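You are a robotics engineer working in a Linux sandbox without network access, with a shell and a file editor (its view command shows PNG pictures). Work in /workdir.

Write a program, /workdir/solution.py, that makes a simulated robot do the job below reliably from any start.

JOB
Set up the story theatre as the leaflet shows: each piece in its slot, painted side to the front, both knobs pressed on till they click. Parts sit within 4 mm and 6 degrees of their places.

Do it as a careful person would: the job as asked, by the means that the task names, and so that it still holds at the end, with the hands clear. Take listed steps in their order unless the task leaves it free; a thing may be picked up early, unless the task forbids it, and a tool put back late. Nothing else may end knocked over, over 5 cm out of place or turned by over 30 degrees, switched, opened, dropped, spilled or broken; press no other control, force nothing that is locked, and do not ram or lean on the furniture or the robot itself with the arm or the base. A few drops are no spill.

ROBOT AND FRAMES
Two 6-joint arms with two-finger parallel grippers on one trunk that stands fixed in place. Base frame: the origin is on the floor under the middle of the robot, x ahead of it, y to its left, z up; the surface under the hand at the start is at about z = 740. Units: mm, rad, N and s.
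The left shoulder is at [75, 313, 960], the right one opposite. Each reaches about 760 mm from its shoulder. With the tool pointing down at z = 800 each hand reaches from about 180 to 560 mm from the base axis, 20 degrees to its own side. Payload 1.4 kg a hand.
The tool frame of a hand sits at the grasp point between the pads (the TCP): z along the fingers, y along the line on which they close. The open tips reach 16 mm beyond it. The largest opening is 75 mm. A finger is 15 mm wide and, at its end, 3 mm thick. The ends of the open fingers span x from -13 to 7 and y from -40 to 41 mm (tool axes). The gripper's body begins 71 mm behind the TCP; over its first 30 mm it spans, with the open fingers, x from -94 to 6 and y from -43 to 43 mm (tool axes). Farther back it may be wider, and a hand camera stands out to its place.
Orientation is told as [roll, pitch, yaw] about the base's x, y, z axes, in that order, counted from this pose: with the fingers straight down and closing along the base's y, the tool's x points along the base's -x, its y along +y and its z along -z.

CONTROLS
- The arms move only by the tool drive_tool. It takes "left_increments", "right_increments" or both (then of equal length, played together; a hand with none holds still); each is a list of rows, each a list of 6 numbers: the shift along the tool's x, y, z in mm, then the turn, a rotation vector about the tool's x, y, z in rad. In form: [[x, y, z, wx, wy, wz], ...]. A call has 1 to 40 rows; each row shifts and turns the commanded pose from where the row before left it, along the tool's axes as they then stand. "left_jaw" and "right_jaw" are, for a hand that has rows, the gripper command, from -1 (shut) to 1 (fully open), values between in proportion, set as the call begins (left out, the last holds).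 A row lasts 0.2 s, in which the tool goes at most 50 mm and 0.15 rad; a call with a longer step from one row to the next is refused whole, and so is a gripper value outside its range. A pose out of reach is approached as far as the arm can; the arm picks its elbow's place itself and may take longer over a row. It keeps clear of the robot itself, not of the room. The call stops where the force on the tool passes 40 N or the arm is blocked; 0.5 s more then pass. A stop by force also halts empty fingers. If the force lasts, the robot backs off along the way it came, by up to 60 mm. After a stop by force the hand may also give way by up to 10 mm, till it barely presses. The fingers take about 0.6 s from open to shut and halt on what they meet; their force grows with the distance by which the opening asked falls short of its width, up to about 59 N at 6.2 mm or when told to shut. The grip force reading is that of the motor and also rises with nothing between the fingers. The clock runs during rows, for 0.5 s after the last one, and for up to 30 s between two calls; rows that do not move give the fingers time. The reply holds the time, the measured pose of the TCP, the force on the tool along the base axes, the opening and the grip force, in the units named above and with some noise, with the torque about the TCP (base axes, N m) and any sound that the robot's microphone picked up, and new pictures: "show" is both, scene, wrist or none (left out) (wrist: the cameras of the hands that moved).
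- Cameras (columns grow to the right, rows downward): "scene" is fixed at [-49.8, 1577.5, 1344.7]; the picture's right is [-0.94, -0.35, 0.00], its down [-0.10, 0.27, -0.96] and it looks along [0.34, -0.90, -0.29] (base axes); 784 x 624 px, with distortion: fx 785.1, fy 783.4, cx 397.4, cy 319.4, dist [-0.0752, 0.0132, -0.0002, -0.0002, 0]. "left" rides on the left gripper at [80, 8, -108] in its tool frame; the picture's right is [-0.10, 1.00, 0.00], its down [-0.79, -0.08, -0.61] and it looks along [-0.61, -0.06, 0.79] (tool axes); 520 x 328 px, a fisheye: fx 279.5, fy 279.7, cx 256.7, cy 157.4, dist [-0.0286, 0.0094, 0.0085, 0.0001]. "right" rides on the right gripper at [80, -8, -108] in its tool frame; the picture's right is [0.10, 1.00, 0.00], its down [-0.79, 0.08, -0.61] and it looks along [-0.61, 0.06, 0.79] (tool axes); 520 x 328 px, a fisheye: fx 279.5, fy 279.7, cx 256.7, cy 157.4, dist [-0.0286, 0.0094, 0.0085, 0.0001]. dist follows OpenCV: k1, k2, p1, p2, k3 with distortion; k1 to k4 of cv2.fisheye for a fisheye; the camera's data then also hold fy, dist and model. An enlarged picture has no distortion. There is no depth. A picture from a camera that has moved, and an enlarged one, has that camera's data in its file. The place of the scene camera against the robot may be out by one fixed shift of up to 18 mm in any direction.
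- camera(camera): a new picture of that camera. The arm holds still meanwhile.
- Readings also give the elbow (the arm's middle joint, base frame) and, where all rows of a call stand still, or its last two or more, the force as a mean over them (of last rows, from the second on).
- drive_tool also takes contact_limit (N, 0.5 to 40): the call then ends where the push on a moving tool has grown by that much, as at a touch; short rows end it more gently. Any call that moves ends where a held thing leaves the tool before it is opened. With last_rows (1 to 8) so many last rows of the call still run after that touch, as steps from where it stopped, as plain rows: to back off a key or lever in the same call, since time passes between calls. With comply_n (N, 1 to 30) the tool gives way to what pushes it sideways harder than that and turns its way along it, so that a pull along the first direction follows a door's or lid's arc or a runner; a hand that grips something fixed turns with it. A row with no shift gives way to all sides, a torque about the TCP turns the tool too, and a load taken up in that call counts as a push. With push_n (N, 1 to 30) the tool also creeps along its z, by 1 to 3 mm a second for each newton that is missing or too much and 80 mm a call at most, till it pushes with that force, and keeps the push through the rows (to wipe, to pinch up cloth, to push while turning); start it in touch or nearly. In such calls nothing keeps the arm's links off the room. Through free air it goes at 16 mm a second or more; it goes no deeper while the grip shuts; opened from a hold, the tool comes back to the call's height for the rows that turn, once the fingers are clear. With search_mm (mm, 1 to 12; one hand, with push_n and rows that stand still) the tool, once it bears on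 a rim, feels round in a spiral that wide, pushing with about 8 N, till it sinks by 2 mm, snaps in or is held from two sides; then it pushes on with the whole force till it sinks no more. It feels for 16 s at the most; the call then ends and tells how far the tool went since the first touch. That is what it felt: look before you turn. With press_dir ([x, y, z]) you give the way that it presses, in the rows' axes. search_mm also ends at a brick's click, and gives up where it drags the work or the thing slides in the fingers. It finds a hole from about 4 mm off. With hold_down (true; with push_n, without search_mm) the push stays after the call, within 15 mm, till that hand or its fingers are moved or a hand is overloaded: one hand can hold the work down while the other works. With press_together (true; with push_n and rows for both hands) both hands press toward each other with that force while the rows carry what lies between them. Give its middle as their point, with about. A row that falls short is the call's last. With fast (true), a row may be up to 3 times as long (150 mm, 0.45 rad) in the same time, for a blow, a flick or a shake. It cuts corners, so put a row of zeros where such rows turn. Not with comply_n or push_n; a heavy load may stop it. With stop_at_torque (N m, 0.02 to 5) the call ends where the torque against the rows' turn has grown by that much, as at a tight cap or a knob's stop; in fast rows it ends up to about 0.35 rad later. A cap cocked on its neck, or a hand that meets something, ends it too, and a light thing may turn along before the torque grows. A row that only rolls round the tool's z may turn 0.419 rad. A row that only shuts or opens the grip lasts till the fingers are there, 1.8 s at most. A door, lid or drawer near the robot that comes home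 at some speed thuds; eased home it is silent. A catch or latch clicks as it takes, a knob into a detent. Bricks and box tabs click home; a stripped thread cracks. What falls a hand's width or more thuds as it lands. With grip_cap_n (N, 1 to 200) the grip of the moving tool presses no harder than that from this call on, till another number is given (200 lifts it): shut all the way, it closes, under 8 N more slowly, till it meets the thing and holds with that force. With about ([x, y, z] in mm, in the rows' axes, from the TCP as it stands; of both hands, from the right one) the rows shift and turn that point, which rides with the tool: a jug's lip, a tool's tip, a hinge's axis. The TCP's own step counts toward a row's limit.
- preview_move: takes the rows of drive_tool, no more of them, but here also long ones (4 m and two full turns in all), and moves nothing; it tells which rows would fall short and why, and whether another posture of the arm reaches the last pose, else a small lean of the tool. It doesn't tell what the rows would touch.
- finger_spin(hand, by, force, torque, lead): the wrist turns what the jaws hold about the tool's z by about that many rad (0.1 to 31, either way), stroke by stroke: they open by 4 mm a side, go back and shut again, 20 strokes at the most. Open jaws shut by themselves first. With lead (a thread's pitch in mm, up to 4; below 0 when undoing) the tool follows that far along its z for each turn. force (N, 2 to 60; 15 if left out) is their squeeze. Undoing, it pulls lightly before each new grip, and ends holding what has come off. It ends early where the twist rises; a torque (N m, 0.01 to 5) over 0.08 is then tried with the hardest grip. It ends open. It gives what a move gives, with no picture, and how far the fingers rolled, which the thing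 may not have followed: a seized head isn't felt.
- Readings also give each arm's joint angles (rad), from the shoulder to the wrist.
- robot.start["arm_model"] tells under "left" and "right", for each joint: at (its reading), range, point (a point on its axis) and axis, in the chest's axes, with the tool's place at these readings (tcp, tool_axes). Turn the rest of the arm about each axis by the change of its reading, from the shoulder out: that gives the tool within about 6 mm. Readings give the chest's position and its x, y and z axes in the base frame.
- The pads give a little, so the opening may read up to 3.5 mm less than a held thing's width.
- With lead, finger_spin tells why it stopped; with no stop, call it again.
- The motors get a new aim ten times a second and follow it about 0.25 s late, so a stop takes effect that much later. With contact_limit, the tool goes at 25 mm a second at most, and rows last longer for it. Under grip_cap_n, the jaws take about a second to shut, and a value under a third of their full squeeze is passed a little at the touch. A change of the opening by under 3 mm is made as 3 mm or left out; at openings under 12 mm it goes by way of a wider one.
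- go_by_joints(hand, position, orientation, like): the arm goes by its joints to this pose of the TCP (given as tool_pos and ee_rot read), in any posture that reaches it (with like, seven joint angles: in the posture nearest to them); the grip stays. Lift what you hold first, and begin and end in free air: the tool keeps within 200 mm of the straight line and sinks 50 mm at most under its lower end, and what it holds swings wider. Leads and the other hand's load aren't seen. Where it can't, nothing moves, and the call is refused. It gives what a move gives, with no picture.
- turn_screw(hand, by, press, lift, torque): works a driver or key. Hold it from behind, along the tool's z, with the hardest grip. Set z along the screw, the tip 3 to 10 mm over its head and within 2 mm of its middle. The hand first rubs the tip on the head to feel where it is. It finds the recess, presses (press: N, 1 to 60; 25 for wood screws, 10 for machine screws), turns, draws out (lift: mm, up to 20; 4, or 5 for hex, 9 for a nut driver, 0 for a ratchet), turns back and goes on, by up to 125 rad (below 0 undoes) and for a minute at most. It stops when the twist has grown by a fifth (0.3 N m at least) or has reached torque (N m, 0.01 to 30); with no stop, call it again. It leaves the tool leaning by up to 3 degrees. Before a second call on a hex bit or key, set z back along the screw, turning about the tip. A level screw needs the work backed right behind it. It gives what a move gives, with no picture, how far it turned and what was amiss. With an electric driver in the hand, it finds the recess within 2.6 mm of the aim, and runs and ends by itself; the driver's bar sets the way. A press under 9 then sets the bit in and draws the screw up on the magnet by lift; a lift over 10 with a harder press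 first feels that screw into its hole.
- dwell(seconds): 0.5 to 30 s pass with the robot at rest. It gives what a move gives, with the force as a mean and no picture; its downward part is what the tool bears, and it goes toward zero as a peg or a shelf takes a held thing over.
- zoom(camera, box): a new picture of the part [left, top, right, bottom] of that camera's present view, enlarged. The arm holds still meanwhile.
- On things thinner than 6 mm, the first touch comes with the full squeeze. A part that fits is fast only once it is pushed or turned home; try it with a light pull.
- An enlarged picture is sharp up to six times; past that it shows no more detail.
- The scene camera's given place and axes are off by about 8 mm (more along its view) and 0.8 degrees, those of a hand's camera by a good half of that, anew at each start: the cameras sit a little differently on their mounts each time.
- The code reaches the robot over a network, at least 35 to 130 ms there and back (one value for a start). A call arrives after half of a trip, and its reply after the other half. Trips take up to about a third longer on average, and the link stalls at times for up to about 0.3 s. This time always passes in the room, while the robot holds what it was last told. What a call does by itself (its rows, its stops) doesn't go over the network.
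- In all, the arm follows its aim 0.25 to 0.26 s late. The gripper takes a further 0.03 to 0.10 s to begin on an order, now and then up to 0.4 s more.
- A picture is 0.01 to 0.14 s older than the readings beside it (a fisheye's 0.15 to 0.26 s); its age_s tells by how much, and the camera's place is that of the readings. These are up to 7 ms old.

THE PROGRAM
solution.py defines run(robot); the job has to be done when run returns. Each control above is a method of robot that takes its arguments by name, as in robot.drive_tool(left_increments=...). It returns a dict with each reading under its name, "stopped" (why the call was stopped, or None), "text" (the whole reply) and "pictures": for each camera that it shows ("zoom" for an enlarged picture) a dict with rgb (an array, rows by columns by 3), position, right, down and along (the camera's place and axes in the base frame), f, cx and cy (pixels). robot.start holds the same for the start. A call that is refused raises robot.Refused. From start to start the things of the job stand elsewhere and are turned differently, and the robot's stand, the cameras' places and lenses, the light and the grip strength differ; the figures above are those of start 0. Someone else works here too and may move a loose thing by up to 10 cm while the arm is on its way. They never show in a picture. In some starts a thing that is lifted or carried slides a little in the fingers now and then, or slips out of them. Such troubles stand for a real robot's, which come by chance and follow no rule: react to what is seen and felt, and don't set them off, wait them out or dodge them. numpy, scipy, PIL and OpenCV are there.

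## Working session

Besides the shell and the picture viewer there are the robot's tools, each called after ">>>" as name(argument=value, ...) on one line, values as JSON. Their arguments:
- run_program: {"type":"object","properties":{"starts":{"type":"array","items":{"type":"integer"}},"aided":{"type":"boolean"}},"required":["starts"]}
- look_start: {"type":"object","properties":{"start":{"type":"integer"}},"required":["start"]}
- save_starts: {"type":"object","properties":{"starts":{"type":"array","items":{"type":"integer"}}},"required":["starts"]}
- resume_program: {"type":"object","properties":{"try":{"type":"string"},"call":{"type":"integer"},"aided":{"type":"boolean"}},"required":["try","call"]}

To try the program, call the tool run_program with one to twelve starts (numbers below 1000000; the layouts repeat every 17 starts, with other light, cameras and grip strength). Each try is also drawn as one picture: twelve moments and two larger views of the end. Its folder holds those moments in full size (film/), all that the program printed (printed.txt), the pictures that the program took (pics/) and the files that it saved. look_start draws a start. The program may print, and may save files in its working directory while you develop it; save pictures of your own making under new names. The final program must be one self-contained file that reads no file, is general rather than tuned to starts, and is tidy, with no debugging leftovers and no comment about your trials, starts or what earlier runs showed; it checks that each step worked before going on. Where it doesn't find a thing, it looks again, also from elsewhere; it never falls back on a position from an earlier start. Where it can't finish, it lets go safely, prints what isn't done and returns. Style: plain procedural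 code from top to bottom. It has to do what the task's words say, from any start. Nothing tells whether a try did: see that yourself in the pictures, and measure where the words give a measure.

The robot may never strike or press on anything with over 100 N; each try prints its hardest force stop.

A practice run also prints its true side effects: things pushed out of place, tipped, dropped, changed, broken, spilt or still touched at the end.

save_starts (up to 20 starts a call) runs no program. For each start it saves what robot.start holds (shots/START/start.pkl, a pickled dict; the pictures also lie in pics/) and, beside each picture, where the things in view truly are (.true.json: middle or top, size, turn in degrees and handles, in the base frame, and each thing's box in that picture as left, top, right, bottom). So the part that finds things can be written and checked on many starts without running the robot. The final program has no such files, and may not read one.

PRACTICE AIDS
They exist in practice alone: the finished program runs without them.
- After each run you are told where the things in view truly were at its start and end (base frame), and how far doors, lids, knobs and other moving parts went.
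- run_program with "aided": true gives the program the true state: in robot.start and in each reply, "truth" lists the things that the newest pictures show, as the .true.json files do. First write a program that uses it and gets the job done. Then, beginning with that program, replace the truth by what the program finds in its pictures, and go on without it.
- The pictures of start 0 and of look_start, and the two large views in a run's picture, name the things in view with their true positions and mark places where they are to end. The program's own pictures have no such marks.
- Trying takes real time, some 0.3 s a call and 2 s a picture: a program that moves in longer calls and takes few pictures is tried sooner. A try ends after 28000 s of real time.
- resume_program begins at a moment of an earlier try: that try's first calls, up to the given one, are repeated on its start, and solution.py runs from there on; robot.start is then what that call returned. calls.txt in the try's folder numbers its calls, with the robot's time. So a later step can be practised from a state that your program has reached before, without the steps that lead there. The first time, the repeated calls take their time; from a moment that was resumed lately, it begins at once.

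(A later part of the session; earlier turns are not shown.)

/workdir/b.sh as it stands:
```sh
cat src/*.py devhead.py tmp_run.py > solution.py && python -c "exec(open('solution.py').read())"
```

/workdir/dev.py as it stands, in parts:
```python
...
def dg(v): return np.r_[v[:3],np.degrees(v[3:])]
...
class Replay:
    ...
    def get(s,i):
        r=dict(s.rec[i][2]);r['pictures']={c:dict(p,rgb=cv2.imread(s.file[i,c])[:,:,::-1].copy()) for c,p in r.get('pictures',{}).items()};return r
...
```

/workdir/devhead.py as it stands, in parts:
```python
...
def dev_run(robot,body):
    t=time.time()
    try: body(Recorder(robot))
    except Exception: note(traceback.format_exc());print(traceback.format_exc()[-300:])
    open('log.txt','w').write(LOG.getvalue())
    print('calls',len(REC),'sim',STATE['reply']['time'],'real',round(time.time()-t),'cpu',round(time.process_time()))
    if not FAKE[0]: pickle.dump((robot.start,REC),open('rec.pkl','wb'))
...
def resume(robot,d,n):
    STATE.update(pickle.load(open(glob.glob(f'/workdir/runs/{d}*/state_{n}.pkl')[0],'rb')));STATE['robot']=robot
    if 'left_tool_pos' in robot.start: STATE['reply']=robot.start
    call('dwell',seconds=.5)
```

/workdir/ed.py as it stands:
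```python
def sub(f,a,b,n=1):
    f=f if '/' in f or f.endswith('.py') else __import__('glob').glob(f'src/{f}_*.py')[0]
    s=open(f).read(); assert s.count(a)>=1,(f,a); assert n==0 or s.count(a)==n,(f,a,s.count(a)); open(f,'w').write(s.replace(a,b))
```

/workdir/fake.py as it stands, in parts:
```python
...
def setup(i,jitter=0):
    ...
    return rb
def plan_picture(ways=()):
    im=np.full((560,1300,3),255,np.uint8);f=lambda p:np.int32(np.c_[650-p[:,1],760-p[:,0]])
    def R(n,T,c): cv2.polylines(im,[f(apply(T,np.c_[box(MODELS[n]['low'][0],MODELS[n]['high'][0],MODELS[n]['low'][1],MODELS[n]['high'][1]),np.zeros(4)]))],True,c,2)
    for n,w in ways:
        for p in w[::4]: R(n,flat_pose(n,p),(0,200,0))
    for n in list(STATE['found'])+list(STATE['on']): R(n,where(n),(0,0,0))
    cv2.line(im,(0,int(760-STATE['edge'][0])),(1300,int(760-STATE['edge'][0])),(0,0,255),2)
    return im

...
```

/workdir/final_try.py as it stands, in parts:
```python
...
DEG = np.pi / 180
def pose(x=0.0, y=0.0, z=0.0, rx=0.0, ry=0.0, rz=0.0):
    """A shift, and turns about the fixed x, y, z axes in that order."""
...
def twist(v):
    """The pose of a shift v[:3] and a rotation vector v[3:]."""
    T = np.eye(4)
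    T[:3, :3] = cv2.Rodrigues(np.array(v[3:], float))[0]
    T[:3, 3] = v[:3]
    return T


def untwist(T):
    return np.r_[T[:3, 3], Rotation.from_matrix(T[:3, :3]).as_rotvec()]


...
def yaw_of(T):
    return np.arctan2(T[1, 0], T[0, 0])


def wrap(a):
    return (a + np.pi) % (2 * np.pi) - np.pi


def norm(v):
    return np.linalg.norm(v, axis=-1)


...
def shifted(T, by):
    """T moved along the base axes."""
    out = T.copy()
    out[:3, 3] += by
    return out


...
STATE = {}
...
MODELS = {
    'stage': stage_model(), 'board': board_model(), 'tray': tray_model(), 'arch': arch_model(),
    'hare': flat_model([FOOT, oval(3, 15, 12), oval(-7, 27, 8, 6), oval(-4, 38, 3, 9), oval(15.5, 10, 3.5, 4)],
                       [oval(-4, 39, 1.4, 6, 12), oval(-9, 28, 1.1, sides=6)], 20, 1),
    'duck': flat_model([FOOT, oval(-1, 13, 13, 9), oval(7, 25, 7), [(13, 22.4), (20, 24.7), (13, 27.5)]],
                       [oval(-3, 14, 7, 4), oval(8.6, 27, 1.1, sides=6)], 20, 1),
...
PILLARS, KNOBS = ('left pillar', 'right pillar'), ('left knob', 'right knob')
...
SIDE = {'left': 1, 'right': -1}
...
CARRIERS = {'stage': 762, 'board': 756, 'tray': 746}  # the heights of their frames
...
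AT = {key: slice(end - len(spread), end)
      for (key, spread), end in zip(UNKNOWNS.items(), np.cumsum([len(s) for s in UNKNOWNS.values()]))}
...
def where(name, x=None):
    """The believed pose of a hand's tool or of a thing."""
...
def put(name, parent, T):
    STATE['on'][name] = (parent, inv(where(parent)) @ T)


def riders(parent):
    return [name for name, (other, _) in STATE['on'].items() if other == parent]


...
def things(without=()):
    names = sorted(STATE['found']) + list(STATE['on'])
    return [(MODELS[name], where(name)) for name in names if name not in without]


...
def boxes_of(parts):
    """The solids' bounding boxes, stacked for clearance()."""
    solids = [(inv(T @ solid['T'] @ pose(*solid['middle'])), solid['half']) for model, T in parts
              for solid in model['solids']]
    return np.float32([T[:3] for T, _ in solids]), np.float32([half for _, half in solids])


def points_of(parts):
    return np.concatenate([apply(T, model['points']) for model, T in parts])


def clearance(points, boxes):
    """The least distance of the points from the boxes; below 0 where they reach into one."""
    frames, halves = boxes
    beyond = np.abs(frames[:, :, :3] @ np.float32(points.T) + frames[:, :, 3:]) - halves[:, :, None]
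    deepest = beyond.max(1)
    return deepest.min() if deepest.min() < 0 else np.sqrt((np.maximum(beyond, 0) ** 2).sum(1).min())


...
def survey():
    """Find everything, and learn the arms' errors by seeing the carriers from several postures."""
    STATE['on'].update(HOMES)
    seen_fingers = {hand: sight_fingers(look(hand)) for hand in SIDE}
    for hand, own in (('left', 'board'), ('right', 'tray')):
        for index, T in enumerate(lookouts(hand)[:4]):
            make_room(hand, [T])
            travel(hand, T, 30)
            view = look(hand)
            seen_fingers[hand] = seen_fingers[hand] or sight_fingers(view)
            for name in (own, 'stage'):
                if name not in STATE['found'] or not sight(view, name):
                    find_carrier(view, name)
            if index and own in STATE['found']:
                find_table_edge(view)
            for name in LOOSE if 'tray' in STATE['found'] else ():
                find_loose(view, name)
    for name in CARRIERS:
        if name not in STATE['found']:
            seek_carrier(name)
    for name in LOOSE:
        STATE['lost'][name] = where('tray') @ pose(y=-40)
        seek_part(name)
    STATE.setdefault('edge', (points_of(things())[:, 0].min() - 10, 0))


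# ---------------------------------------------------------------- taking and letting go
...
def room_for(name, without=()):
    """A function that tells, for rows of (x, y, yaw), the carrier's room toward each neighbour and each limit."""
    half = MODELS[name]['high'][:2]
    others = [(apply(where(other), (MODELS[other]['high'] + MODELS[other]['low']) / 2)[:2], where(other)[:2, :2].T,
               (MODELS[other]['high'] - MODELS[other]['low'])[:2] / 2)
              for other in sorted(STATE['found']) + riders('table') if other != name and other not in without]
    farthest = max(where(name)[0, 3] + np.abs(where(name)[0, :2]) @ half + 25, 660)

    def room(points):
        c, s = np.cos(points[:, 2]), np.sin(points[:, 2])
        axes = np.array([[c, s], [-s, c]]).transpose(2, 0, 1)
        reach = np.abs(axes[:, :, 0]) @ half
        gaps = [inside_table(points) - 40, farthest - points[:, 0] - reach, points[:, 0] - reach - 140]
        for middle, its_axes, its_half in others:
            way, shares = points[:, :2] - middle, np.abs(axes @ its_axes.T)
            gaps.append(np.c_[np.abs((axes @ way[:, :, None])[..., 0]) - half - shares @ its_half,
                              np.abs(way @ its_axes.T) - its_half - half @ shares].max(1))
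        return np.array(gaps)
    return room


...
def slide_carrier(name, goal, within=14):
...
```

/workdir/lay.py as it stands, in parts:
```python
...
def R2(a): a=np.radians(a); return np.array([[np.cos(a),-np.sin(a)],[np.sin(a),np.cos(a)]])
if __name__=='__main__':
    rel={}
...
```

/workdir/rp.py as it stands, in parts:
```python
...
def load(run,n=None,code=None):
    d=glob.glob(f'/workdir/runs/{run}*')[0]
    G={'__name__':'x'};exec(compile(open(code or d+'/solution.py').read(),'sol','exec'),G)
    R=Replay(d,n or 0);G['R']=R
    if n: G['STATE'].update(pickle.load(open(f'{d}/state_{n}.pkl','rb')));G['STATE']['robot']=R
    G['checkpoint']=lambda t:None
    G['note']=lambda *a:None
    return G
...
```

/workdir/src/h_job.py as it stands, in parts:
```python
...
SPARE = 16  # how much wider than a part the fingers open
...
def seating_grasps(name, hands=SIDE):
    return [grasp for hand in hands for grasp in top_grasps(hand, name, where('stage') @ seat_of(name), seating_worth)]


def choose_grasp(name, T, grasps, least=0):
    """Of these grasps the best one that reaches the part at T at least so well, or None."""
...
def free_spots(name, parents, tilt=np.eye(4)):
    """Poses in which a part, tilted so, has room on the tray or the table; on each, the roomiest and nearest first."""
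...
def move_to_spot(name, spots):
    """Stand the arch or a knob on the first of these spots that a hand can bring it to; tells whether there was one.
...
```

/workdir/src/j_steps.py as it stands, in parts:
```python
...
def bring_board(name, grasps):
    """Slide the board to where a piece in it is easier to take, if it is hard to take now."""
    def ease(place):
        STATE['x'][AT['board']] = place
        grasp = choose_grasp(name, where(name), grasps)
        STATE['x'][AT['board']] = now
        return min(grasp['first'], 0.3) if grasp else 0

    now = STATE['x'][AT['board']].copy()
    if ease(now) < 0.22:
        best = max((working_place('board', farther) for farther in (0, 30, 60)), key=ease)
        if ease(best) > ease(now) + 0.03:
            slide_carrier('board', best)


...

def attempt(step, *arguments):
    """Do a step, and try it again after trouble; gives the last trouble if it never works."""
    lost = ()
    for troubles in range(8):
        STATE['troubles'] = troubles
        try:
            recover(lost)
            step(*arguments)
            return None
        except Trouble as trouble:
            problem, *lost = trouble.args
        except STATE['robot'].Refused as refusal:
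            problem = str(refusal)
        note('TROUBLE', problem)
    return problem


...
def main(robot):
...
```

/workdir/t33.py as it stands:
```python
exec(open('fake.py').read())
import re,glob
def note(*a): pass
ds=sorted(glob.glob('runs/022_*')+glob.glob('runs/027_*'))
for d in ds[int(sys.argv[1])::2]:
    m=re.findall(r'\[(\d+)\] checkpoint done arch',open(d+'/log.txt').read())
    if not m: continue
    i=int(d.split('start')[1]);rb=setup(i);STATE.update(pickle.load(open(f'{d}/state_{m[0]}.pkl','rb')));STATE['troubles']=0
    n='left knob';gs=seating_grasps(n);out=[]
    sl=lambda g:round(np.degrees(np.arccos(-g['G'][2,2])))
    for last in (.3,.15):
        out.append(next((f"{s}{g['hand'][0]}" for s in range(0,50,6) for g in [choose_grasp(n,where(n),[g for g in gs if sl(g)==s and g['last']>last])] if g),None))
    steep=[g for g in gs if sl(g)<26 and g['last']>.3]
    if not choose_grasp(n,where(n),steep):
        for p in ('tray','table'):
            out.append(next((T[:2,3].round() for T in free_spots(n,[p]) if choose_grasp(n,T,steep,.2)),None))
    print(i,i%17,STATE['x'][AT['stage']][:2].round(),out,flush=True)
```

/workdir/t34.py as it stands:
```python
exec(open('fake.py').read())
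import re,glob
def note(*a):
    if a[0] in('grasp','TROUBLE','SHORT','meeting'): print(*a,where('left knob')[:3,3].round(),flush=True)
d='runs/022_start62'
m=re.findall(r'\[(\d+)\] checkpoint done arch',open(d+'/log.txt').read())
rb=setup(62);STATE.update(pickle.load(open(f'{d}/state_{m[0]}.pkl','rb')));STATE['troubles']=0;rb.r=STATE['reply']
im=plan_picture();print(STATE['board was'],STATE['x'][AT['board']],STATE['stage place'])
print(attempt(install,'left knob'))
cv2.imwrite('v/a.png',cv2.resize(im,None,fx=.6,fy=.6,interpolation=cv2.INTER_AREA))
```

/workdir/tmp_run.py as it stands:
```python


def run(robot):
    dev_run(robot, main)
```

View /workdir/v/a.png

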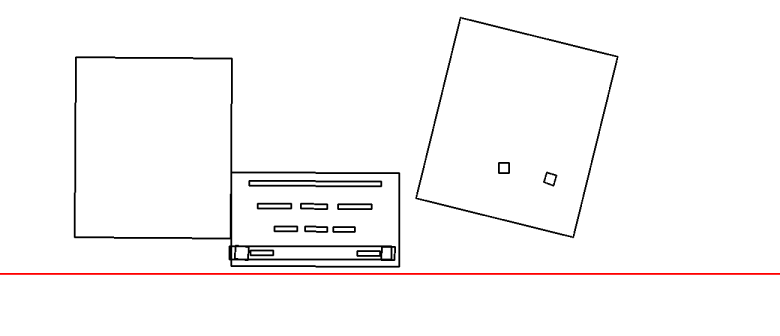

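```bash
cd /workdir && cat > t35.py <<'EOF'
exec(open('fake.py').read())
import re,glob
d='runs/022_start62'
m=re.findall(r'\[(\d+)\] checkpoint done arch',open(d+'/log.txt').read())
rb=setup(62);STATE.update(pickle.load(open(f'{d}/state_{m[0]}.pkl','rb')));STATE['troubles']=0;rb.r=STATE['reply']
n='left knob';gs=seating_grasps(n,['left'])
sl=lambda g:round(np.degrees(np.arccos(-g['G'][2,2])))
print(STATE['edge'],{s:round(float(max(g['last'] for g in gs if sl(g)==s)),2) for s in set(map(sl,gs))})
steep=[g for g in gs if sl(g)<26 and g['last']>.3];print(len(steep))
for x in range(460,319,-20):
    print(x,*[(lambda g:f"{sl(g):2d}/{g['first']*100:2.0f}" if g else '  -  ')(choose_grasp(n,pose(x,y,740),steep)) for y in range(-40,-201,-20)])
print([T[:2,3].round().tolist() for T in free_spots(n,['table']) if -250<T[1,3]<0])
EOF
python t35.py
```

```text
(np.float64(304.0), np.float64(0.0)) {0: 0.26, 36: 0.33, 6: 0.28, 42: 0.19, 12: 0.3, 48: 0.14, 18: 0.3, 24: 0.31, 30: 0.33}
7
460   -     -     -     -     -     -     -     -     -  
440   -     -     -     -     -     -     -     -     -  
420   -     -     -     -     -     -     -     -     -  
400   -     -     -     -     -     -     -     -     -  
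380   -   24/22 24/17   -     -     -     -     -     -  
360   -     -   24/28 24/20   -     -   24/14 18/15 24/18
340   -     -     -   24/30 24/22 18/16 18/17 18/19 18/17
320   -   24/14 24/39 24/38 24/32 24/20 18/21 18/22 18/23
[[360.0, -160.0], [360.0, -120.0], [380.0, -80.0], [560.0, -40.0], [360.0, -200.0], [340.0, -240.0], [340.0, -80.0], [520.0, -40.0], [400.0, -40.0], [360.0, -40.0], [480.0, -40.0]]
```

```bash
cd /workdir && python - <<'EOF'
from ed import sub
sub('j',"grasp['last'] > 0.3]","grasp['last'] > 0.23]")
EOF
sh b.sh; sed -i 's/>.3\]/>.23]/' t35.py; sed -i 's/(.3,.15)/(.23,)/; s/>.3\]/>.23]/' t33.py; export OMP_NUM_THREADS=1 OPENBLAS_NUM_THREADS=1; python t35.py & python t34.py; wait
```

```text
[536.79 349.49   4.81] [513.26 394.35  -1.58] [392.   117.92  -1.57]
grasp right left knob [  2.02  -3.49  20.37  12.56  -7.25 119.49] [np.float64(0.38), np.float32(0.39), np.float64(0.38)] [ 462. -267.  746.]
grasp left left knob [ -2.95   5.1   22.32 -12.56 -21.75 -59.09] [np.float64(0.14), np.float32(0.41), np.float64(0.28)] [ 360. -160.  740.]
None
(np.float64(304.0), np.float64(0.0)) {0: 0.26, 36: 0.33, 6: 0.28, 42: 0.19, 12: 0.3, 48: 0.14, 18: 0.3, 24: 0.31, 30: 0.33}
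199
460   -     -     -     -     -     -     -     -     -  
440   -     -     -     -     -     -     -     -     -  
420   -     -     -     -     -     -     -     -     -  
400 12/39 12/39 12/34 18/31   -     -     -     -     -  
380  6/40 12/39 12/39 18/38 18/38 18/23 24/33   -     -  
360  0/39 12/39 12/39 12/39 18/38 18/37 24/41 24/33 24/17
340   -    6/40 12/39 12/39 12/38 18/38 18/32 24/41 24/27
320  0/39 12/39 12/39 12/39 12/39 18/38 18/38 24/41 24/36
[[360.0, -160.0], [360.0, -120.0], [380.0, -80.0], [560.0, -40.0], [360.0, -200.0], [340.0, -240.0], [340.0, -80.0], [520.0, -40.0], [400.0, -40.0], [360.0, -40.0], [480.0, -40.0]]
```

```bash
cd /workdir && python - <<'EOF'
from ed import sub
sub('j','''    spots = (T for T in free_spots(name, ['tray', 'table']) if choose_grasp(name, T, steep, 0.2))
    return steep if move_to_spot(name, spots) else grasps
''','''    for choice in (steep, fair):
        if move_to_spot(name, (T for T in free_spots(name, ['tray', 'table']) if choose_grasp(name, T, choice, 0.2))):
            return choice
    return grasps
''')
EOF
sh b.sh; cat > t36.py <<'EOF'
exec(open('fake.py').read())
import re,glob
E={}
for d in sorted(glob.glob('runs/022_*')+glob.glob('runs/027_*')):
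    f=sorted(glob.glob(d+'/state_*.pkl'))[0];E[int(d.split('start')[1])%17]=pickle.load(open(f,'rb'))['edge']
pickle.dump(E,open('edges.pkl','wb'))
for i in range(17):
    rb=setup(i)
    print(i,'edge',round(E[i][0]),round(E[i][1],2),*[f"{n[:2]}({where(n)[0,3]:.0f},{where(n)[1,3]:.0f},{yaw_of(where(n))/DEG:.0f})" for n in (*CARRIERS,'arch')],STATE['on']['arch'][0],dg(untwist(STATE['on']['arch'][1]))[[0,1,5]].round() if STATE['on']['arch'][0]=='tray' else '',[STATE['on'][k][1][:2,3].round().tolist() for k in KNOBS])
EOF
python t36.py
```

```text
0 edge 290 -0.02 st(587,11,-81) bo(475,342,-98) tr(524,-328,-93) ar(389,-20,-118) table  [[-79.0, -61.0], [74.0, -70.0]]
1 edge 153 0 st(358,-138,0) bo(352,216,-84) tr(348,-420,-100) ar(361,-342,-10) tray [-79.  -1.  90.] [[-4.0, -70.0], [39.0, -87.0]]
2 edge 245 0.02 st(533,52,-84) bo(470,400,-73) tr(493,-265,-91) ar(284,-197,88) table  [[-4.0, -70.0], [54.0, -76.0]]
3 edge 163 0 st(318,9,-173) bo(361,386,-100) tr(347,-269,-90) ar(347,-188,0) tray [-81.   0.  90.] [[-7.0, -70.0], [73.0, -71.0]]
4 edge 300 0.0 st(466,-43,-161) bo(520,264,-74) tr(507,-364,-89) ar(447,-199,180) table  [[-4.0, -69.0], [76.0, -69.0]]
5 edge 240 0.0 st(466,6,136) bo(431,332,-88) tr(468,-347,-84) ar(460,-268,6) tray [-80.   0.  90.] [[-38.0, -82.0], [19.0, -81.0]]
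6 edge 180 0.0 st(375,-52,32) bo(462,267,-93) tr(400,-400,-72) ar(376,-324,18) tray [-80.   1.  90.] [[-5.0, -70.0], [75.0, -69.0]]
7 edge 184 0.0 st(409,51,171) bo(420,375,-76) tr(458,-246,-84) ar(450,-167,6) tray [-80.   0.  90.] [[-6.0, -71.0], [34.0, -75.0]]
8 edge 288 -0.01 st(570,-38,179) bo(491,257,-97) tr(480,-330,-89) ar(388,-40,91) table  [[-6.0, -70.0], [79.0, -56.0]]
9 edge 232 0.0 st(531,152,179) bo(437,447,-87) tr(476,-239,-80) ar(311,96,-93) table  [[-40.0, -69.0], [76.0, -69.0]]
10 edge 184 0.0 st(380,89,34) bo(404,450,-105) tr(411,-214,-90) ar(411,-134,0) tray [-80.   0.  90.] [[-36.0, -78.0], [75.0, -70.0]]
11 edge 304 0.0 st(546,81,-8) bo(521,352,-84) tr(530,-208,-104) ar(550,-130,-14) tray [-80.   1.  90.] [[-5.0, -69.0], [75.0, -70.0]]
12 edge 296 0.0 st(480,-55,98) bo(516,267,-84) tr(539,-381,-85) ar(532,-301,5) tray [-80.   0.  90.] [[-6.0, -70.0], [50.0, -71.0]]
13 edge 210 0 st(373,-110,36) bo(393,240,-95) tr(376,-455,-96) ar(384,-376,-6) tray [-79.  -0.  90.] [[-117.0, -87.0], [76.0, -69.0]]
14 edge 236 -0.02 st(425,-5,-26) bo(460,296,-100) tr(471,-314,-99) ar(483,-235,-9) tray [-80.  -1.  90.] [[-4.0, -71.0], [61.0, -88.0]]
15 edge 296 0.0 st(540,50,89) bo(474,397,-93) tr(499,-298,-93) ar(503,-218,-3) tray [-80.  -0.  90.] [[-6.0, -70.0], [85.0, -56.0]]
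16 edge 232 0.0 st(356,142,90) bo(446,448,-81) tr(494,-220,-82) ar(484,-140,8) tray [-80.   1.  90.] [[-6.0, -70.0], [74.0, -70.0]]
```

```bash
cd /workdir && cat >> fake.py <<'EOF'

def synth(seed):
    """A random layout like the seen ones."""
    rb=setup(seed);r=np.random.default_rng(seed);U=r.uniform
    edge=U(150,310);y0=U(-115,135);STATE['edge']=(edge,0);on_tray=r.random()<.65
    def clear(a,others,m=4): return all(min(clearance(points_of([(MODELS[p],where(p))])*(1,1,0)+(0,0,743),boxes_of([(MODELS[q],where(q))])) for p,q in((a,b),(b,a)))>m for b in others)
    while 1:
        STATE['x'][AT['tray']]=edge+U(165,270),y0-335+U(-20,20),(-90+U(-17,17))*DEG
        STATE['x'][AT['board']]=edge+U(180,270),y0+320+U(-40,35),(-90+U(-17,17))*DEG
        STATE['x'][AT['stage']]=edge+U(125,300),y0+U(-50,50),U(-np.pi,np.pi)
        if max(STATE['x'][AT['tray']][0],STATE['x'][AT['board']][0]+10)<545 and STATE['x'][AT['stage']][0]<590 and clear('stage',['tray','board']): break
    if on_tray: STATE['on']['arch']=('tray',pose(-80,0,rz=np.pi/2))
    for _ in range(0 if on_tray else 3000):
        put('arch','table',pose(edge+U(35,150),y0+U(-260,150),740,rz=U(-np.pi,np.pi)))
        if clear('arch',CARRIERS,8) and points_of([(MODELS['arch'],where('arch'))])[:,0].min()>edge: break
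    else: STATE['on']['arch']=('tray',pose(-80,0,rz=np.pi/2))
    while 1:
        ks=[np.array([x,-70.]) if r.random()<.6 else np.array([x+U(-110,15),U(-90,-55)]) for x in (-5,75)]
        if norm(ks[0]-ks[1])>38 and all(abs(k[0]+80)>34 or not on_tray for k in ks): break
    for n,k in zip(KNOBS,ks[::r.choice([1,-1])]): STATE['on'][n]=('tray',pose(*k))
    return rb
EOF
cat > t2.py <<'EOF'
exec(open('fake.py').read())
OUT=[]
def note(*a):
    if a[0]=='way' and a[3]<10: OUT.append(f'{a[1]}{a[3]:.0f}')
    if a[0]=='grasp':
        s=np.degrees(np.arccos(twist(np.r_[0,0,0,np.radians(a[3][3:])])[2,2]))
        if a[4][2]<.25 or a[4][1]<.2 or s>38: OUT.append(f'{"".join(x[:2] for x in a[2].split())}:{a[1][0]}{s:.0f}/{a[4][1]*100:.0f}/{a[4][2]*100:.0f}')
    if a[0]=='meeting': OUT.append('MEET')
    if a[0]=='TROUBLE':
        m='XXX['+[f.name for f in traceback.extract_stack()][-3]+':'+getattr(sys._getframe(1).f_locals['step'],'__name__')+str(sys._getframe(1).f_locals['arguments'])+'] '+a[1]
        OUT.append('X' if m in OUT else m)
    if a[0]=='SHORT': OUT.append('SHORT'+str((round(a[2],2),a[4])))
def survey(): pass
_print=print
def print(*a,**k): OUT.append(a[0][:60]) if 'set up' not in a[0] else None
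for i in eval(sys.argv[1]):
    rb=synth(i) if i>16 else setup(i)
    if i<17: STATE['edge']=pickle.load(open('edges.pkl','rb'))[i]
    t=time.time();OUT.clear();lay0=[round(STATE['edge'][0]),round(STATE['x'][AT['stage']][1])]
    _sb=start_belief;start_belief=lambda r:None
    try: main(rb)
    except Exception: OUT.append(traceback.format_exc()[-400:])
    start_belief=_sb
    d=STATE['x'][AT['board']]-STATE.get('board was',0)
    _print(i,lay0,' '.join(OUT).replace('X X','XX'),'| board off',round(norm(d[:2])),round(wrap(d[2])/DEG),'|',rb.calls,round(time.time()-t),flush=True)
EOF
export OMP_NUM_THREADS=1 OPENBLAS_NUM_THREADS=1; python t2.py "range(100,140,2)" > /tmp/o0 2>&1 & OMP_NUM_THREADS=1 OPENBLAS_NUM_THREADS=1 python t2.py "range(101,140,2)" > /tmp/o1 2>&1; wait; cat /tmp/o0 /tmp/o1 | sort -n -s | cut -c1-330
```

```text
Still running in the background as job /tmp/bash_jobs.1000/ad12611bfdf5 (pid 5444).
```

```bash
cat /tmp/o0 /tmp/o1 | sort -n -s | cut -c1-300
```

```text
  File "/workdir/src/e_belief.py", line 127, in refresh
    view['T'] = camera_pose(view)
                ~~~~~~~~~~~^^^^^^
  File "/workdir/src/e_belief.py", line 76, in camera_pose
    return correction(view['hand'], view['joints'], x) @ view['read'] @ twist(x[AT[view['hand'], 'camera']])
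                                    ~~~~^^^^^^^^^^
KeyError: 'joints'
 | board off 40 0 | 147 31
  File "/workdir/src/e_belief.py", line 127, in refresh
    view['T'] = camera_pose(view)
                ~~~~~~~~~~~^^^^^^
  File "/workdir/src/e_belief.py", line 76, in camera_pose
    return correction(view['hand'], view['joints'], x) @ view['read'] @ twist(x[AT[view['hand'], 'camera']])
                                    ~~~~^^^^^^^^^^
KeyError: 'joints'
 | board off 132 -11 | 159 38
100 [284, 82] ba:l24/34/22 board-7 | board off 18 -6 | 313 94
101 [301, -40] ba:l30/22/23 board-19 XXX[main:put_board_back()] the board has no room to slide board-19 X board-19 X board-19 X board-19 X board-19 X board-19 X board-19 X | board off 163 10 | 304 71
102 [176, 54]  | board off 0 0 | 304 85
103 [200, -61]  | board off 0 0 | 294 87
104 [284, 15] ba:l24/34/22 board-5 | board off 15 -5 | 303 67
105 [252, 138] board5 lepi:r48/45/39 | board off 6 -4 | 316 89
106 [307, -91] ba:r42/44/44 XXX[install_all:install('backdrop',)] the backdrop is out of reach                         ~~~~~~~^^^^^^
107 [254, -23]  | board off 0 0 | 300 75
108 [287, 46] ba:l24/31/23 board5 | board off 5 2 | 308 80
109 [237, 144] lepi:r42/45/41 lekn:l12/19/39 | board off 0 0 | 327 95
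110 [299, 16] board10 | board off 4 4 | 322 103
111 [175, -89] stage8 | board off 1 0 | 329 78
112 [169, 51] lekn:r24/10/24 | board off 0 0 | 317 88
113 [161, -77] sh:r48/45/44 board-7 lepi:r15/0/0 | board off 11 0 | 310 75
114 [266, -113] ba:l30/22/22 board10 | board off 4 -4 | 302 76
115 [262, 1] board9 | board off 5 6 | 298 79
116 [178, 86]  | board off 0 0 | 325 99
117 [290, -98] ba:l30/22/18 ripi:r42/43/39 | board off 0 0 | 300 75
118 [299, 135] ba:l18/29/16 board-20 XXX[main:put_board_back()] the board has no room to slide board-20 X board-20 X board-20 X board-20 X board-20 X board-20 X board-20 X lepi:r42/45/38 lekn:r42/39/39 | board off 172 1 | 315 78
119 [303, 95] ba:l24/22/11 board9 | board off 0 0 | 318 86
120 [287, -147] XXX[install_all:install('backdrop',)] the backdrop is out of reach                         ~~~~~~~^^^^^^
121 [251, -13] board5 board10 | board off 3 -1 | 311 93
122 [282, -113] ba:r48/45/44 ba:l30/22/17 board7 | board off 4 -3 | 303 64
123 [259, -100] ba:l30/22/15 board1 | board off 13 -11 | 303 96
124 [276, 65]  | board off 0 0 | 321 88
125 [286, 26] ba:l24/25/16 | board off 0 0 | 303 65
126 [151, 148] stage-1 lepi:r42/45/41 | board off 0 0 | 345 80
127 [160, -21]  | board off 0 0 | 302 27
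128 [255, 40] board-8 | board off 0 0 | 302 26
129 [211, -87]  | board off 1 -1 | 315 28
130 [223, -104] ba:l42/34/44 | board off 0 0 | 285 26
131 [253, 64] board6 board4 | board off 7 -5 | 310 27
132 [173, 135] ar:l6/39/16 | board off 0 0 | 302 32
133 [306, 28] ba:l30/22/21 board-5 | board off 16 9 | 309 28
134 [305, 28] board8 ba:l30/22/21 | board off 0 0 | 310 35
135 [238, -39] board10 | board off 5 -11 | 322 54
136 [170, -130] ba:l24/25/23 | board off 0 0 | 304 50
137 [287, -39] ba:l24/25/15 board7 | board off 7 8 | 303 37
138 [242, 67] board9 | board off 3 3 | 324 31
139 [217, 27]  | board off 0 0 | 304 37
```

```bash
cd /workdir && cat > t37.py <<'EOF'
exec(open('fake.py').read())
class Stop(BaseException): pass
def note(*a):
    if a[0]=='TROUBLE': raise Stop
def survey(): pass
for i in eval(sys.argv[1]):
    rb=synth(i);im0=plan_picture()
    _sb=start_belief;start_belief=lambda r:None
    try: main(rb)
    except Stop: pass
    start_belief=_sb
    pickle.dump({k:v for k,v in STATE.items() if k!='robot'},open(f'/tmp/syn{i}.pkl','wb'))
    cv2.imwrite(f'/tmp/syn{i}.png',cv2.resize(np.minimum(plan_picture(),np.maximum(im0,(120,220,120)).astype(np.uint8)),None,fx=.4,fy=.4,interpolation=cv2.INTER_AREA))
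    print(i,STATE['stage place'],STATE['board was'],STATE['x'][AT['board']])
EOF
export OMP_NUM_THREADS=1 OPENBLAS_NUM_THREADS=1; python t37.py 101,106 & OMP_NUM_THREADS=1 python t37.py 118,120; wait; python -c "
import cv2,numpy as np
a=[cv2.imread(f'/tmp/syn{i}.png') for i in (101,118,106,120)];cv2.imwrite('v/a.png',np.vstack([np.hstack(a[:2]),np.hstack(a[2:])]))"
```

```text
101 [388.96  -2.75  -1.57] [532.59 284.13  -1.66] [372.   310.    -1.48]
106 [395.16 -58.43  -1.57] [516.49 189.48  -1.68] [516.49 229.48  -1.68]
118 [386.91  80.2   -1.57] [533.76 437.15  -1.51] [371.97 377.87  -1.49]
120 [ 374.6  -121.04   -1.57] [515.49 207.26  -1.29] [432.   310.    -1.48]
```

View /workdir/v/a.png

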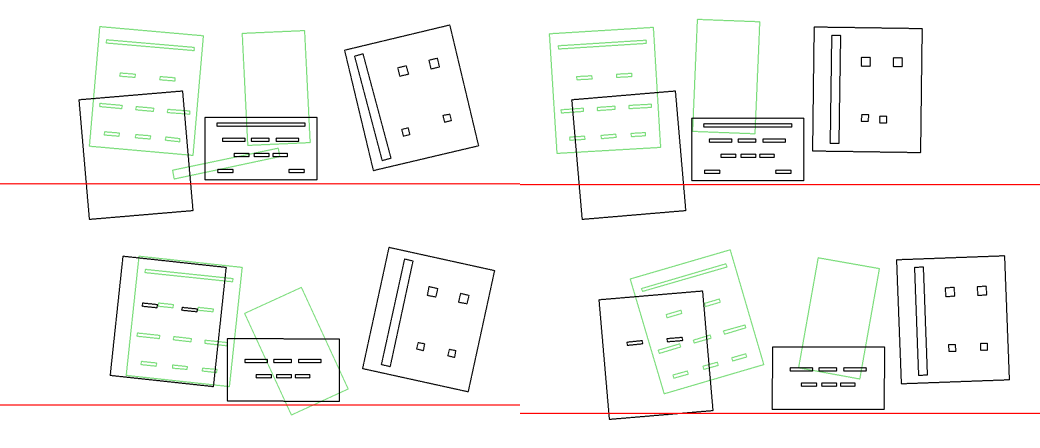

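```bash
cd /workdir && python - <<'EOF'
from ed import sub
sub('i',"    farthest = max(where(name)[0, 3] + np.abs(where(name)[0, :2]) @ half + 25, 660)\n","    farthest = max(where(name)[0, 3] + np.abs(where(name)[0, :2]) @ half, STATE['farthest'], 635) + 25\n")
sub('g',"""    STATE.setdefault('edge', (points_of(things())[:, 0].min() - 10, 0))
""","""    STATE.setdefault('edge', (points_of(things())[:, 0].min() - 10, 0))
    STATE['farthest'] = points_of(things())[:, 0].max()
""")
sub('j',"if ease(best) > ease(now) + 0.03:","if not ease(now) or ease(best) > ease(now) + 0.03:")
sub('fake.py',"def plan_picture(","def survey(): STATE['farthest']=points_of(things())[:,0].max()\ndef plan_picture(")
sub('t2.py',"def survey(): pass\n","")
sub('t37.py',"def survey(): pass\n","")
sub('t2.py','"".join(x[:2] for x in a[2].split())','"".join(x[:3] for x in a[2].split())')
EOF
sh b.sh; export OMP_NUM_THREADS=1 OPENBLAS_NUM_THREADS=1; python t2.py 101,106 & OMP_NUM_THREADS=1 python t2.py 118,120; wait
```

```text
118 [299, 135] bac:l18/29/16 lefpil:r42/45/38 lefkno:r42/39/39 | board off 0 0 | 325 45
101 [301, -40] bac:l30/22/23 | board off 0 0 | 313 46
120 [287, -147] bac:l15/0/0 MEET bac:r36/0/26 | board off 0 0 | 333 41
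106 [307, -91] bar:r42/44/44 bac:l15/0/0 MEET bac:r42/0/30 board1 | board off 17 -4 | 319 41
```

```bash
cd /workdir && python - <<'EOF'
from ed import sub
sub('h','''    """Push a knob down its peg, harder and harder, keeping it upright over its place."""
    for force in (6, 10, 14, 18, 22, 26, 29):
''','''    """Push a knob down its peg, harder and harder, keeping it upright; held far aslant, it is at first only set on."""
    aslant = -where(hand)[2, 2] < math.cos(36 * DEG)
    for force in (6, 10, 14, 18, 22, 26, 29)[:1 + STATE['troubles'] if aslant else None]:
''')
EOF
cat > tmp_run.py <<'EOF'


def body(robot):
    global seating_grasps
    resume(robot,'027_start72',N0)
    STATE['farthest']=690
    sg=seating_grasps
    seating_grasps=lambda name,hands=SIDE: sg(name,[h for h in hands if h=='right'])
    note('RESULT',attempt(install,'backdrop'))


def run(robot):
    dev_run(robot, body)
EOF
N=$(grep "checkpoint done tree" runs/027_start72/log.txt | sed -E 's/\[([0-9]+)\].*/\1/'); echo $N; sed -i "s/N0/$N/" tmp_run.py; sh b.sh; grep "checkpoint done arch" runs/027_start7[01]/log.txt; head -3 runs/027_start72/calls.txt | cut -c1-200; sed -n "$N,$((N+1))p" runs/027_start72/calls.txt | cut -c1-200; grep "\[510\] check" runs/027_start67/log.txt
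```

```text
296
runs/027_start70/log.txt:[606] checkpoint done arch
runs/027_start71/log.txt:[849] checkpoint done arch
1 0.1 s camera
2 0.4 s camera
3 3.2 s drive_tool
296 572.4 s zoom
297 576.5 s drive_tool
[510] checkpoint taken arch
```

>>> resume_program(try="027_start72", call=296)

```text
start 72: the program ran to its end; ended at 767 s after 95 calls; force stops 0; side effects: none; picture: runs/029_start72/film.png
truly, at the start (base frame, mm): theatre stage middle [466.0, -43.0, 751.0], turned -161.0 degrees; toy sheep middle [389.0, 309.0, 767.0], turned -74.0 degrees; toy duck middle [410.0, 233.0, 766.0], turned -74.0 degrees; toy hare middle [430.0, 162.0, 773.0], turned -74.0 degrees; apple tree middle [454.0, 335.0, 797.0], turned -74.0 degrees; meadow gate middle [477.0, 254.0, 774.0], turned -74.0 degrees; toy barn middle [499.0, 172.0, 788.0], turned -74.0 degrees; meadow backdrop middle [631.0, 296.0, 812.0], turned -74.0 degrees; left stage curtain middle [540.0, 323.0, 810.0], turned -74.0 degrees; right stage curtain middle [567.0, 227.0, 810.0], turned -74.0 degrees; stage arch middle [447.0, -199.0, 760.0], turned 180.0 degrees; stage pillar middle [577.0, -358.0, 829.0], turned -89.0 degrees; stage pillar middle [579.0, -438.0, 829.0], turned -89.0 degrees; round knob middle [438.0, -361.0, 757.0], turned -89.0 degrees; round knob middle [439.0, -441.0, 757.0], turned -89.0 degrees; theatre tray middle [508.0, -365.0, 750.0], turned -89.0 degrees
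truly, at the end (base frame, mm): theatre stage middle [369.0, -44.0, 751.0], turned -92.0 degrees; toy sheep middle [355.0, 5.0, 773.0], turned -93.0 degrees; toy duck middle [353.0, -46.0, 772.0], turned -93.0 degrees; toy hare middle [351.0, -92.0, 779.0], turned -92.0 degrees; apple tree middle [394.0, 22.0, 803.0], turned -92.0 degrees; meadow gate middle [391.0, -44.0, 780.0], turned -92.0 degrees; toy barn middle [388.0, -111.0, 794.0], turned -93.0 degrees; meadow backdrop middle [429.0, -47.0, 819.0], turned -92.0 degrees; left stage curtain middle [402.0, 353.0, 810.0], turned -85.0 degrees; right stage curtain middle [410.0, 254.0, 810.0], turned -85.0 degrees; stage arch middle [505.0, -297.0, 766.0], turned -165.0 degrees; stage pillar middle [577.0, -358.0, 829.0], turned -89.0 degrees; stage pillar middle [579.0, -438.0, 829.0], turned -89.0 degrees; round knob middle [438.0, -361.0, 757.0], turned -89.0 degrees; round knob middle [439.0, -441.0, 757.0], turned -89.0 degrees; theatre tray middle [508.0, -365.0, 750.0], turned -89.0 degrees
calls 95 sim 766.4 real 360 cpu 18
```

```bash
cd /workdir && grep -v "sight\|TEXT" runs/029_start72/log.txt | cut -c1-150 | tail -62
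```

```text
[13] slid [ 0.1   3.57 -1.79  0.57 -0.03  0.99] [ 5.25 -1.13 -6.79] None
[16] now [377.39 307.12 -84.5 ] [372.   310.   275.02]
[16] grasp left backdrop [-100.93    0.    120.73    0.     15.      0.  ] [0.66, 0, 0]
[19] thing backdrop 0.62 [ 0.04 -0.04  0.01  0.09  0.01 -0.12]
[22] thing backdrop 0.94 [-0.03  0.01 -0.   -0.03 -0.02  0.1 ]
[23] at grasp [ 0.44 -0.35  0.74  0.27  0.23  0.16]
[24] shut 7.4 [0.46 0.55 0.72 0.04 0.23 0.16]
[25] lifted [ 0.88 -0.56 -4.79] 7.4 None
[25] checkpoint taken backdrop
[26] thing backdrop 0.87 [-0.95 -0.23 -0.16  0.06  0.24 -0.12]
[26] meeting [ 341.66   84.93  988.98   26.59  -43.3  -111.73] 0.38
[27] grasp right backdrop [ 88.77  -0.    80.21  73.21  -0.   164.44] [0.07, 0, 0.38]
[30] thing backdrop 0.98 [ 0.39 -0.4  -0.01 -1.06  0.02  2.5 ]
[33] thing backdrop 0.93 [ 1.86  0.18  0.87  0.27 -1.21 -0.36]
[35] at grasp [ 0.9   0.21  0.18 -0.24  0.06 -0.45]
[36] shut 7.4 [ 0.64 -0.43 -0.14  1.7   0.21  1.76]
[37] opened [ 1.8   5.27 -1.22 -0.61  0.04  0.32]
[47] thing backdrop 0.92 [-0.4   0.15  3.61  0.25  1.68  0.2 ]
[47] measured backdrop [-3.06 -1.44 48.88 -0.27  1.79  0.34]
[47] checkpoint above backdrop
[51] corner (-1, 1) 18.0 [3.63 2.22 0.84]
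[52]  key [3.5 2.8] [ 3.2   4.19 -1.65] [-18.08  -2.28  -0.24] [-2.09 -0.41  1.63] None
[53]  key [3.5 2.8] [ 3.09  4.11 -1.61] [-18.08  -2.28  -0.24] [ 0.35 -0.31  2.87] None
[54]  key [-5.64  2.8 ] [-4.06  3.4  -2.78] [-18.24  -2.13  -0.5 ] [-3.97 -4.86  4.25] None
[55]  key [-5.64  2.8 ] [-3.08  3.31 -2.62] [-18.75  -0.5   -0.95] [-3.23 -1.01  3.13] None
[56]  key [-5.64 -6.67] [-2.46 -0.45 -3.52] [-19.61  -0.44  -0.85] [-4.88 -0.34  3.9 ] None
[57]  key [ -5.64 -10.5 ] [-2.76 -0.9  -3.55] [-20.1   -0.41  -0.78] [-9.84 -0.95  2.78] None
[59] thing backdrop 0.94 [ 0.8  -1.13  0.4  -0.16  0.27  0.6 ]
[59] measured backdrop [ -0.44   2.23  10.34 -20.52   0.01  -0.62]
[59]   true [-0.42  1.38 -2.45]
[60]  key [ -2.82 -10.5 ] [-1.23  2.03  1.77] [-11.54   1.03  -0.04] [ 6.14 -1.9   4.2 ] None
[61]  key [-1.41 -7.  ] [-1.74  3.94  2.19] [-1.54  0.71  0.73] [ 4.58 -1.9   4.11] None
[62]  key [0. 0.] [-1.87  4.87  2.35] [-0.26  0.81  0.98] [ 5.92 -0.91  2.8 ] None
[63] pressed [-1.61 -1.56 11.86 -0.14  0.45 -0.26] [-4.79 -1.2   5.27] None
[65] thing backdrop 0.92 [ 0.89  0.06 -0.19 -0.1  -0.4  -0.27]
[65] measured backdrop [-0.81 -2.03 12.25 -0.33  0.08 -0.39]
[72] corner (-1, 1) 18.0 [ 4.74  2.86 -1.09]
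[73]  key [3.5 2.8] [ 0.4   3.66 -1.51] [-17.97  -1.88  -0.29] [ 7.92 -3.54  0.92] None
[74]  key [-1.6  2.8] [-4.67  4.05 -1.99] [-18.09  -1.65  -0.4 ] [ 1.97 -4.88  3.11] None
[75]  key [-1.6  2.8] [-6.38  2.76  1.75] [-18.3    0.45  -0.62] [ 1.22 -0.85  3.47] None
[76]  key [-1.6  -5.84] [-5.9   1.03  1.69] [-19.57   0.57  -0.78] [-6.59 -0.96  3.54] None
[77]  key [ -1.6  -11.88] [-6.61 -0.16  1.86] [-20.78   0.77  -0.97] [-10.14  -1.2    3.01] None
[78]  key [ -1.6  -16.14] [-6.36 -1.24  2.2 ] [-21.51   0.79  -1.11] [-11.42  -0.91   2.63] None
[80] wider r stage 6 0.62 0.77 [-1.26  0.29 -0.02]
[80] thing backdrop 0.93 [ 3.07 -0.76 -1.99 -0.04 -1.82  0.57]
[80] measured backdrop [  8.23   2.74  11.14 -22.03  -1.09  -0.12]
[80]   true [ 8.49  2.18 -3.  ]
[81]  key [-11.6  -16.14] [-0.42  3.43 -1.93] [-22.02  -0.86   0.28] [-10.98  -3.83   2.65] None
[82]  key [-15.47 -16.14] [-2.5   3.52 -2.1 ] [-21.95  -0.9    0.32] [-7.56 -6.15  3.9 ] None
[83]  key [-15.47 -25.92] [-4.33  0.05 -1.96] [-23.38  -0.82   0.18] [-13.45  -2.49   2.45] None
[84]  key [-15.47 -30.5 ] [-3.98 -0.89 -2.42] [-24.17  -0.94   0.11] [-14.57  -3.12   3.  ] None
[85]  key [ -7.74 -30.5 ] [-4.09 -1.22 -1.16] [-16.03   0.78   0.23] [ 5.28 -1.4   4.43] None
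[86]  key [ -3.87 -20.33] [-3.11  0.06 -4.1 ] [-4.74  1.01  0.9 ] [ 4.06 -0.35  0.66] None
[87]  key [0. 0.] [-2.6   1.51 -6.47] [-0.73  1.4   1.34] [ 7.3   1.67 -1.49] None
[88] pressed [-3.67 -0.29  1.06  0.82  1.    0.93] [-2.52 -0.35  7.48] None
[90] thing backdrop 0.96 [ 0.72  0.93 -1.78  0.14 -1.   -0.44]
[90] measured backdrop [-0.01 -1.02  0.54  0.95  0.15  0.59]
[91] opened [9.06 1.9  0.84 0.07 2.04 0.78]
[95] thing backdrop 0.89 [-0.    0.37 -0.12 -0.76  0.06 -0.06]
[95] placed backdrop [-0.02 -0.65  0.43  0.19  0.2   0.53] [0.71 0.15]
[95] checkpoint done backdrop
[95] RESULT None
```

```bash
cd /workdir && python - <<'EOF'
from ed import sub
sub('i','''        for piece in set(riders(name)) & {'hare', 'duck', 'gate'}:
            local = STATE['on'][piece][1]
            G = shifted(local @ R, (0, 0, 8 - height.min()))
            yield worth + 1 - norm(local[:2, 3]) / 200, G, 8, 8 + SPARE, MODELS[piece]['high'][2] - 8
''','''        for piece, x, z in (('hare', 0, 8), ('duck', 0, 8), ('gate', 0, 8), ('backdrop', -96, 30), ('backdrop', 96, 30)):
            if piece in riders(name) and piece not in STATE['fallen']:
                local = STATE['on'][piece][1] @ pose(x, 0, z - height.min())
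                yield worth + 1 - norm(local[:2, 3]) / 200, local @ R, 8, 8 + SPARE, MODELS[piece]['high'][2] - z
''')
EOF
sh b.sh; cat > t38.py <<'EOF'
exec(open('fake.py').read())
import re,glob
def note(*a):
    if a[0] in('pinch','TROUBLE','SHORT'): print('  ',*a,flush=True)
for i in (72,66,64,71):
  for tag in ('right curtain','arch'):
    d=f'runs/027_start{i}'
    m=re.findall(r'\[(\d+)\] checkpoint done '+tag,open(d+'/log.txt').read())
    rb=setup(i);STATE.update(pickle.load(open(f'{d}/state_{m[0]}.pkl','rb')));STATE['troubles']=0;rb.r=STATE['reply'];survey()
    print(i,tag,m,STATE['x'][AT['stage']],STATE['stage place'])
    try: slide_carrier('stage',STATE['x'][AT['stage']]+(25,0,0))
    except Trouble as t: print(t)
EOF
python t38.py
```

```text
72 right curtain ['508'] [381.72 -58.19  -1.6 ] [388.   -59.51  -1.57]
   pinch right [ 96.    60.    47.27  23.49  -0.   178.46] 8 95.0 4 4
72 arch ['672'] [383.44 -59.41  -1.6 ] [388.   -59.51  -1.57]
   pinch right [ 96.    60.    47.27  23.49  -0.   178.46] 8 95.0 4 4
66 right curtain ['447'] [382.05  10.41  -1.5 ] [384.    11.28  -1.57]
   pinch right [ 96.    60.    47.27  23.49  -0.   178.46] 8 95.0 4 4
66 arch ['594'] [384.32   7.7   -1.49] [384.    11.28  -1.57]
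   pinch right [ 96.    60.    47.27  23.49  -0.   178.46] 8 95.0 4 4
64 right curtain ['436'] [335.01 -34.76  -1.53] [329.99 -49.01  -1.57]
   pinch right [ 96.    60.    47.27  23.49  -0.   178.46] 8 95.0 6 6
64 arch ['581'] [336.23 -36.11  -1.53] [329.99 -49.01  -1.57]
   pinch right [ 96.    60.    47.27  23.49  -0.   178.46] 8 95.0 6 6
71 right curtain ['711'] [330.88  55.7   -1.54] [330.    30.48  -1.57]
   pinch right [ 96.    60.    47.27  23.49  -0.   178.46] 8 95.0 6 6
71 arch ['849'] [331.05  56.8   -1.54] [330.    30.48  -1.57]
   pinch right [ 96.    60.    47.27  23.49  -0.   178.46] 8 95.0 4 4
```

```bash
cd /workdir && cat > tmp_run.py <<'EOF'


def body(robot):
    global bring_knob
    resume(robot,'027_start70',606)
    STATE['farthest']=690
    note('RESULT',attempt(slide_carrier,'stage',STATE['x'][AT['stage']]+(22,0,0)))
    bk=bring_knob
    bring_knob=lambda name,grasps: bk(name,grasps) if STATE['on'][name][0]=='stage' else [g for g in grasps if -g['G'][2,2]<math.cos(40*DEG)]
    note('RESULT',attempt(install,'left knob'))


def run(robot):
    dev_run(robot, body)
EOF
sh b.sh
```

```text
(no output)
```

>>> resume_program(try="027_start70", call=606)

```text
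start 70: the program ran to its end; ended at 1702 s after 288 calls; force stops 0; side effects: none; picture: runs/030_start70/film.png
truly, at the start (base frame, mm): theatre stage middle [533.0, 52.0, 751.0], turned -84.0 degrees; toy sheep middle [337.0, 441.0, 767.0], turned -73.0 degrees; toy duck middle [360.0, 366.0, 766.0], turned -73.0 degrees; toy hare middle [382.0, 294.0, 773.0], turned -73.0 degrees; apple tree middle [402.0, 469.0, 797.0], turned -73.0 degrees; meadow gate middle [427.0, 387.0, 774.0], turned -73.0 degrees; toy barn middle [452.0, 306.0, 788.0], turned -73.0 degrees; meadow backdrop middle [580.0, 434.0, 812.0], turned -73.0 degrees; left stage curtain middle [489.0, 459.0, 810.0], turned -73.0 degrees; right stage curtain middle [518.0, 363.0, 810.0], turned -73.0 degrees; stage arch middle [284.0, -197.0, 760.0], turned 88.0 degrees; stage pillar middle [563.0, -261.0, 829.0], turned -91.0 degrees; stage pillar middle [562.0, -341.0, 829.0], turned -91.0 degrees; round knob middle [423.0, -260.0, 757.0], turned -91.0 degrees; round knob middle [416.0, -317.0, 757.0], turned 25.0 degrees; scenery board middle [470.0, 401.0, 748.0], turned -73.0 degrees
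truly, at the end (base frame, mm): theatre stage middle [342.0, 47.0, 751.0], turned -84.0 degrees; toy sheep middle [321.0, 94.0, 773.0], turned -83.0 degrees; toy hare middle [331.0, -2.0, 779.0], turned -84.0 degrees; apple tree middle [356.0, 117.0, 803.0], turned -83.0 degrees; meadow gate middle [363.0, 51.0, 780.0], turned -83.0 degrees; toy barn middle [371.0, -16.0, 794.0], turned -84.0 degrees; meadow backdrop middle [402.0, 54.0, 818.0], turned -83.0 degrees; left stage curtain middle [276.0, 129.0, 816.0], turned -83.0 degrees; right stage curtain middle [296.0, -47.0, 816.0], turned -83.0 degrees; stage arch middle [286.0, 41.0, 907.0], turned 97.0 degrees; stage pillar middle [273.0, 162.0, 831.0], turned 7.0 degrees; stage pillar middle [300.0, -80.0, 831.0], turned 7.0 degrees; round knob middle [423.0, -260.0, 757.0], turned -91.0 degrees; round knob middle [274.0, 486.0, 750.0], turned 35.0 degrees; scenery board middle [458.0, 400.0, 748.0], turned -78.0 degrees; theatre tray middle [493.0, -265.0, 750.0], turned -91.0 degrees
calls 288 sim 1701.7 real 1021 cpu 100
```

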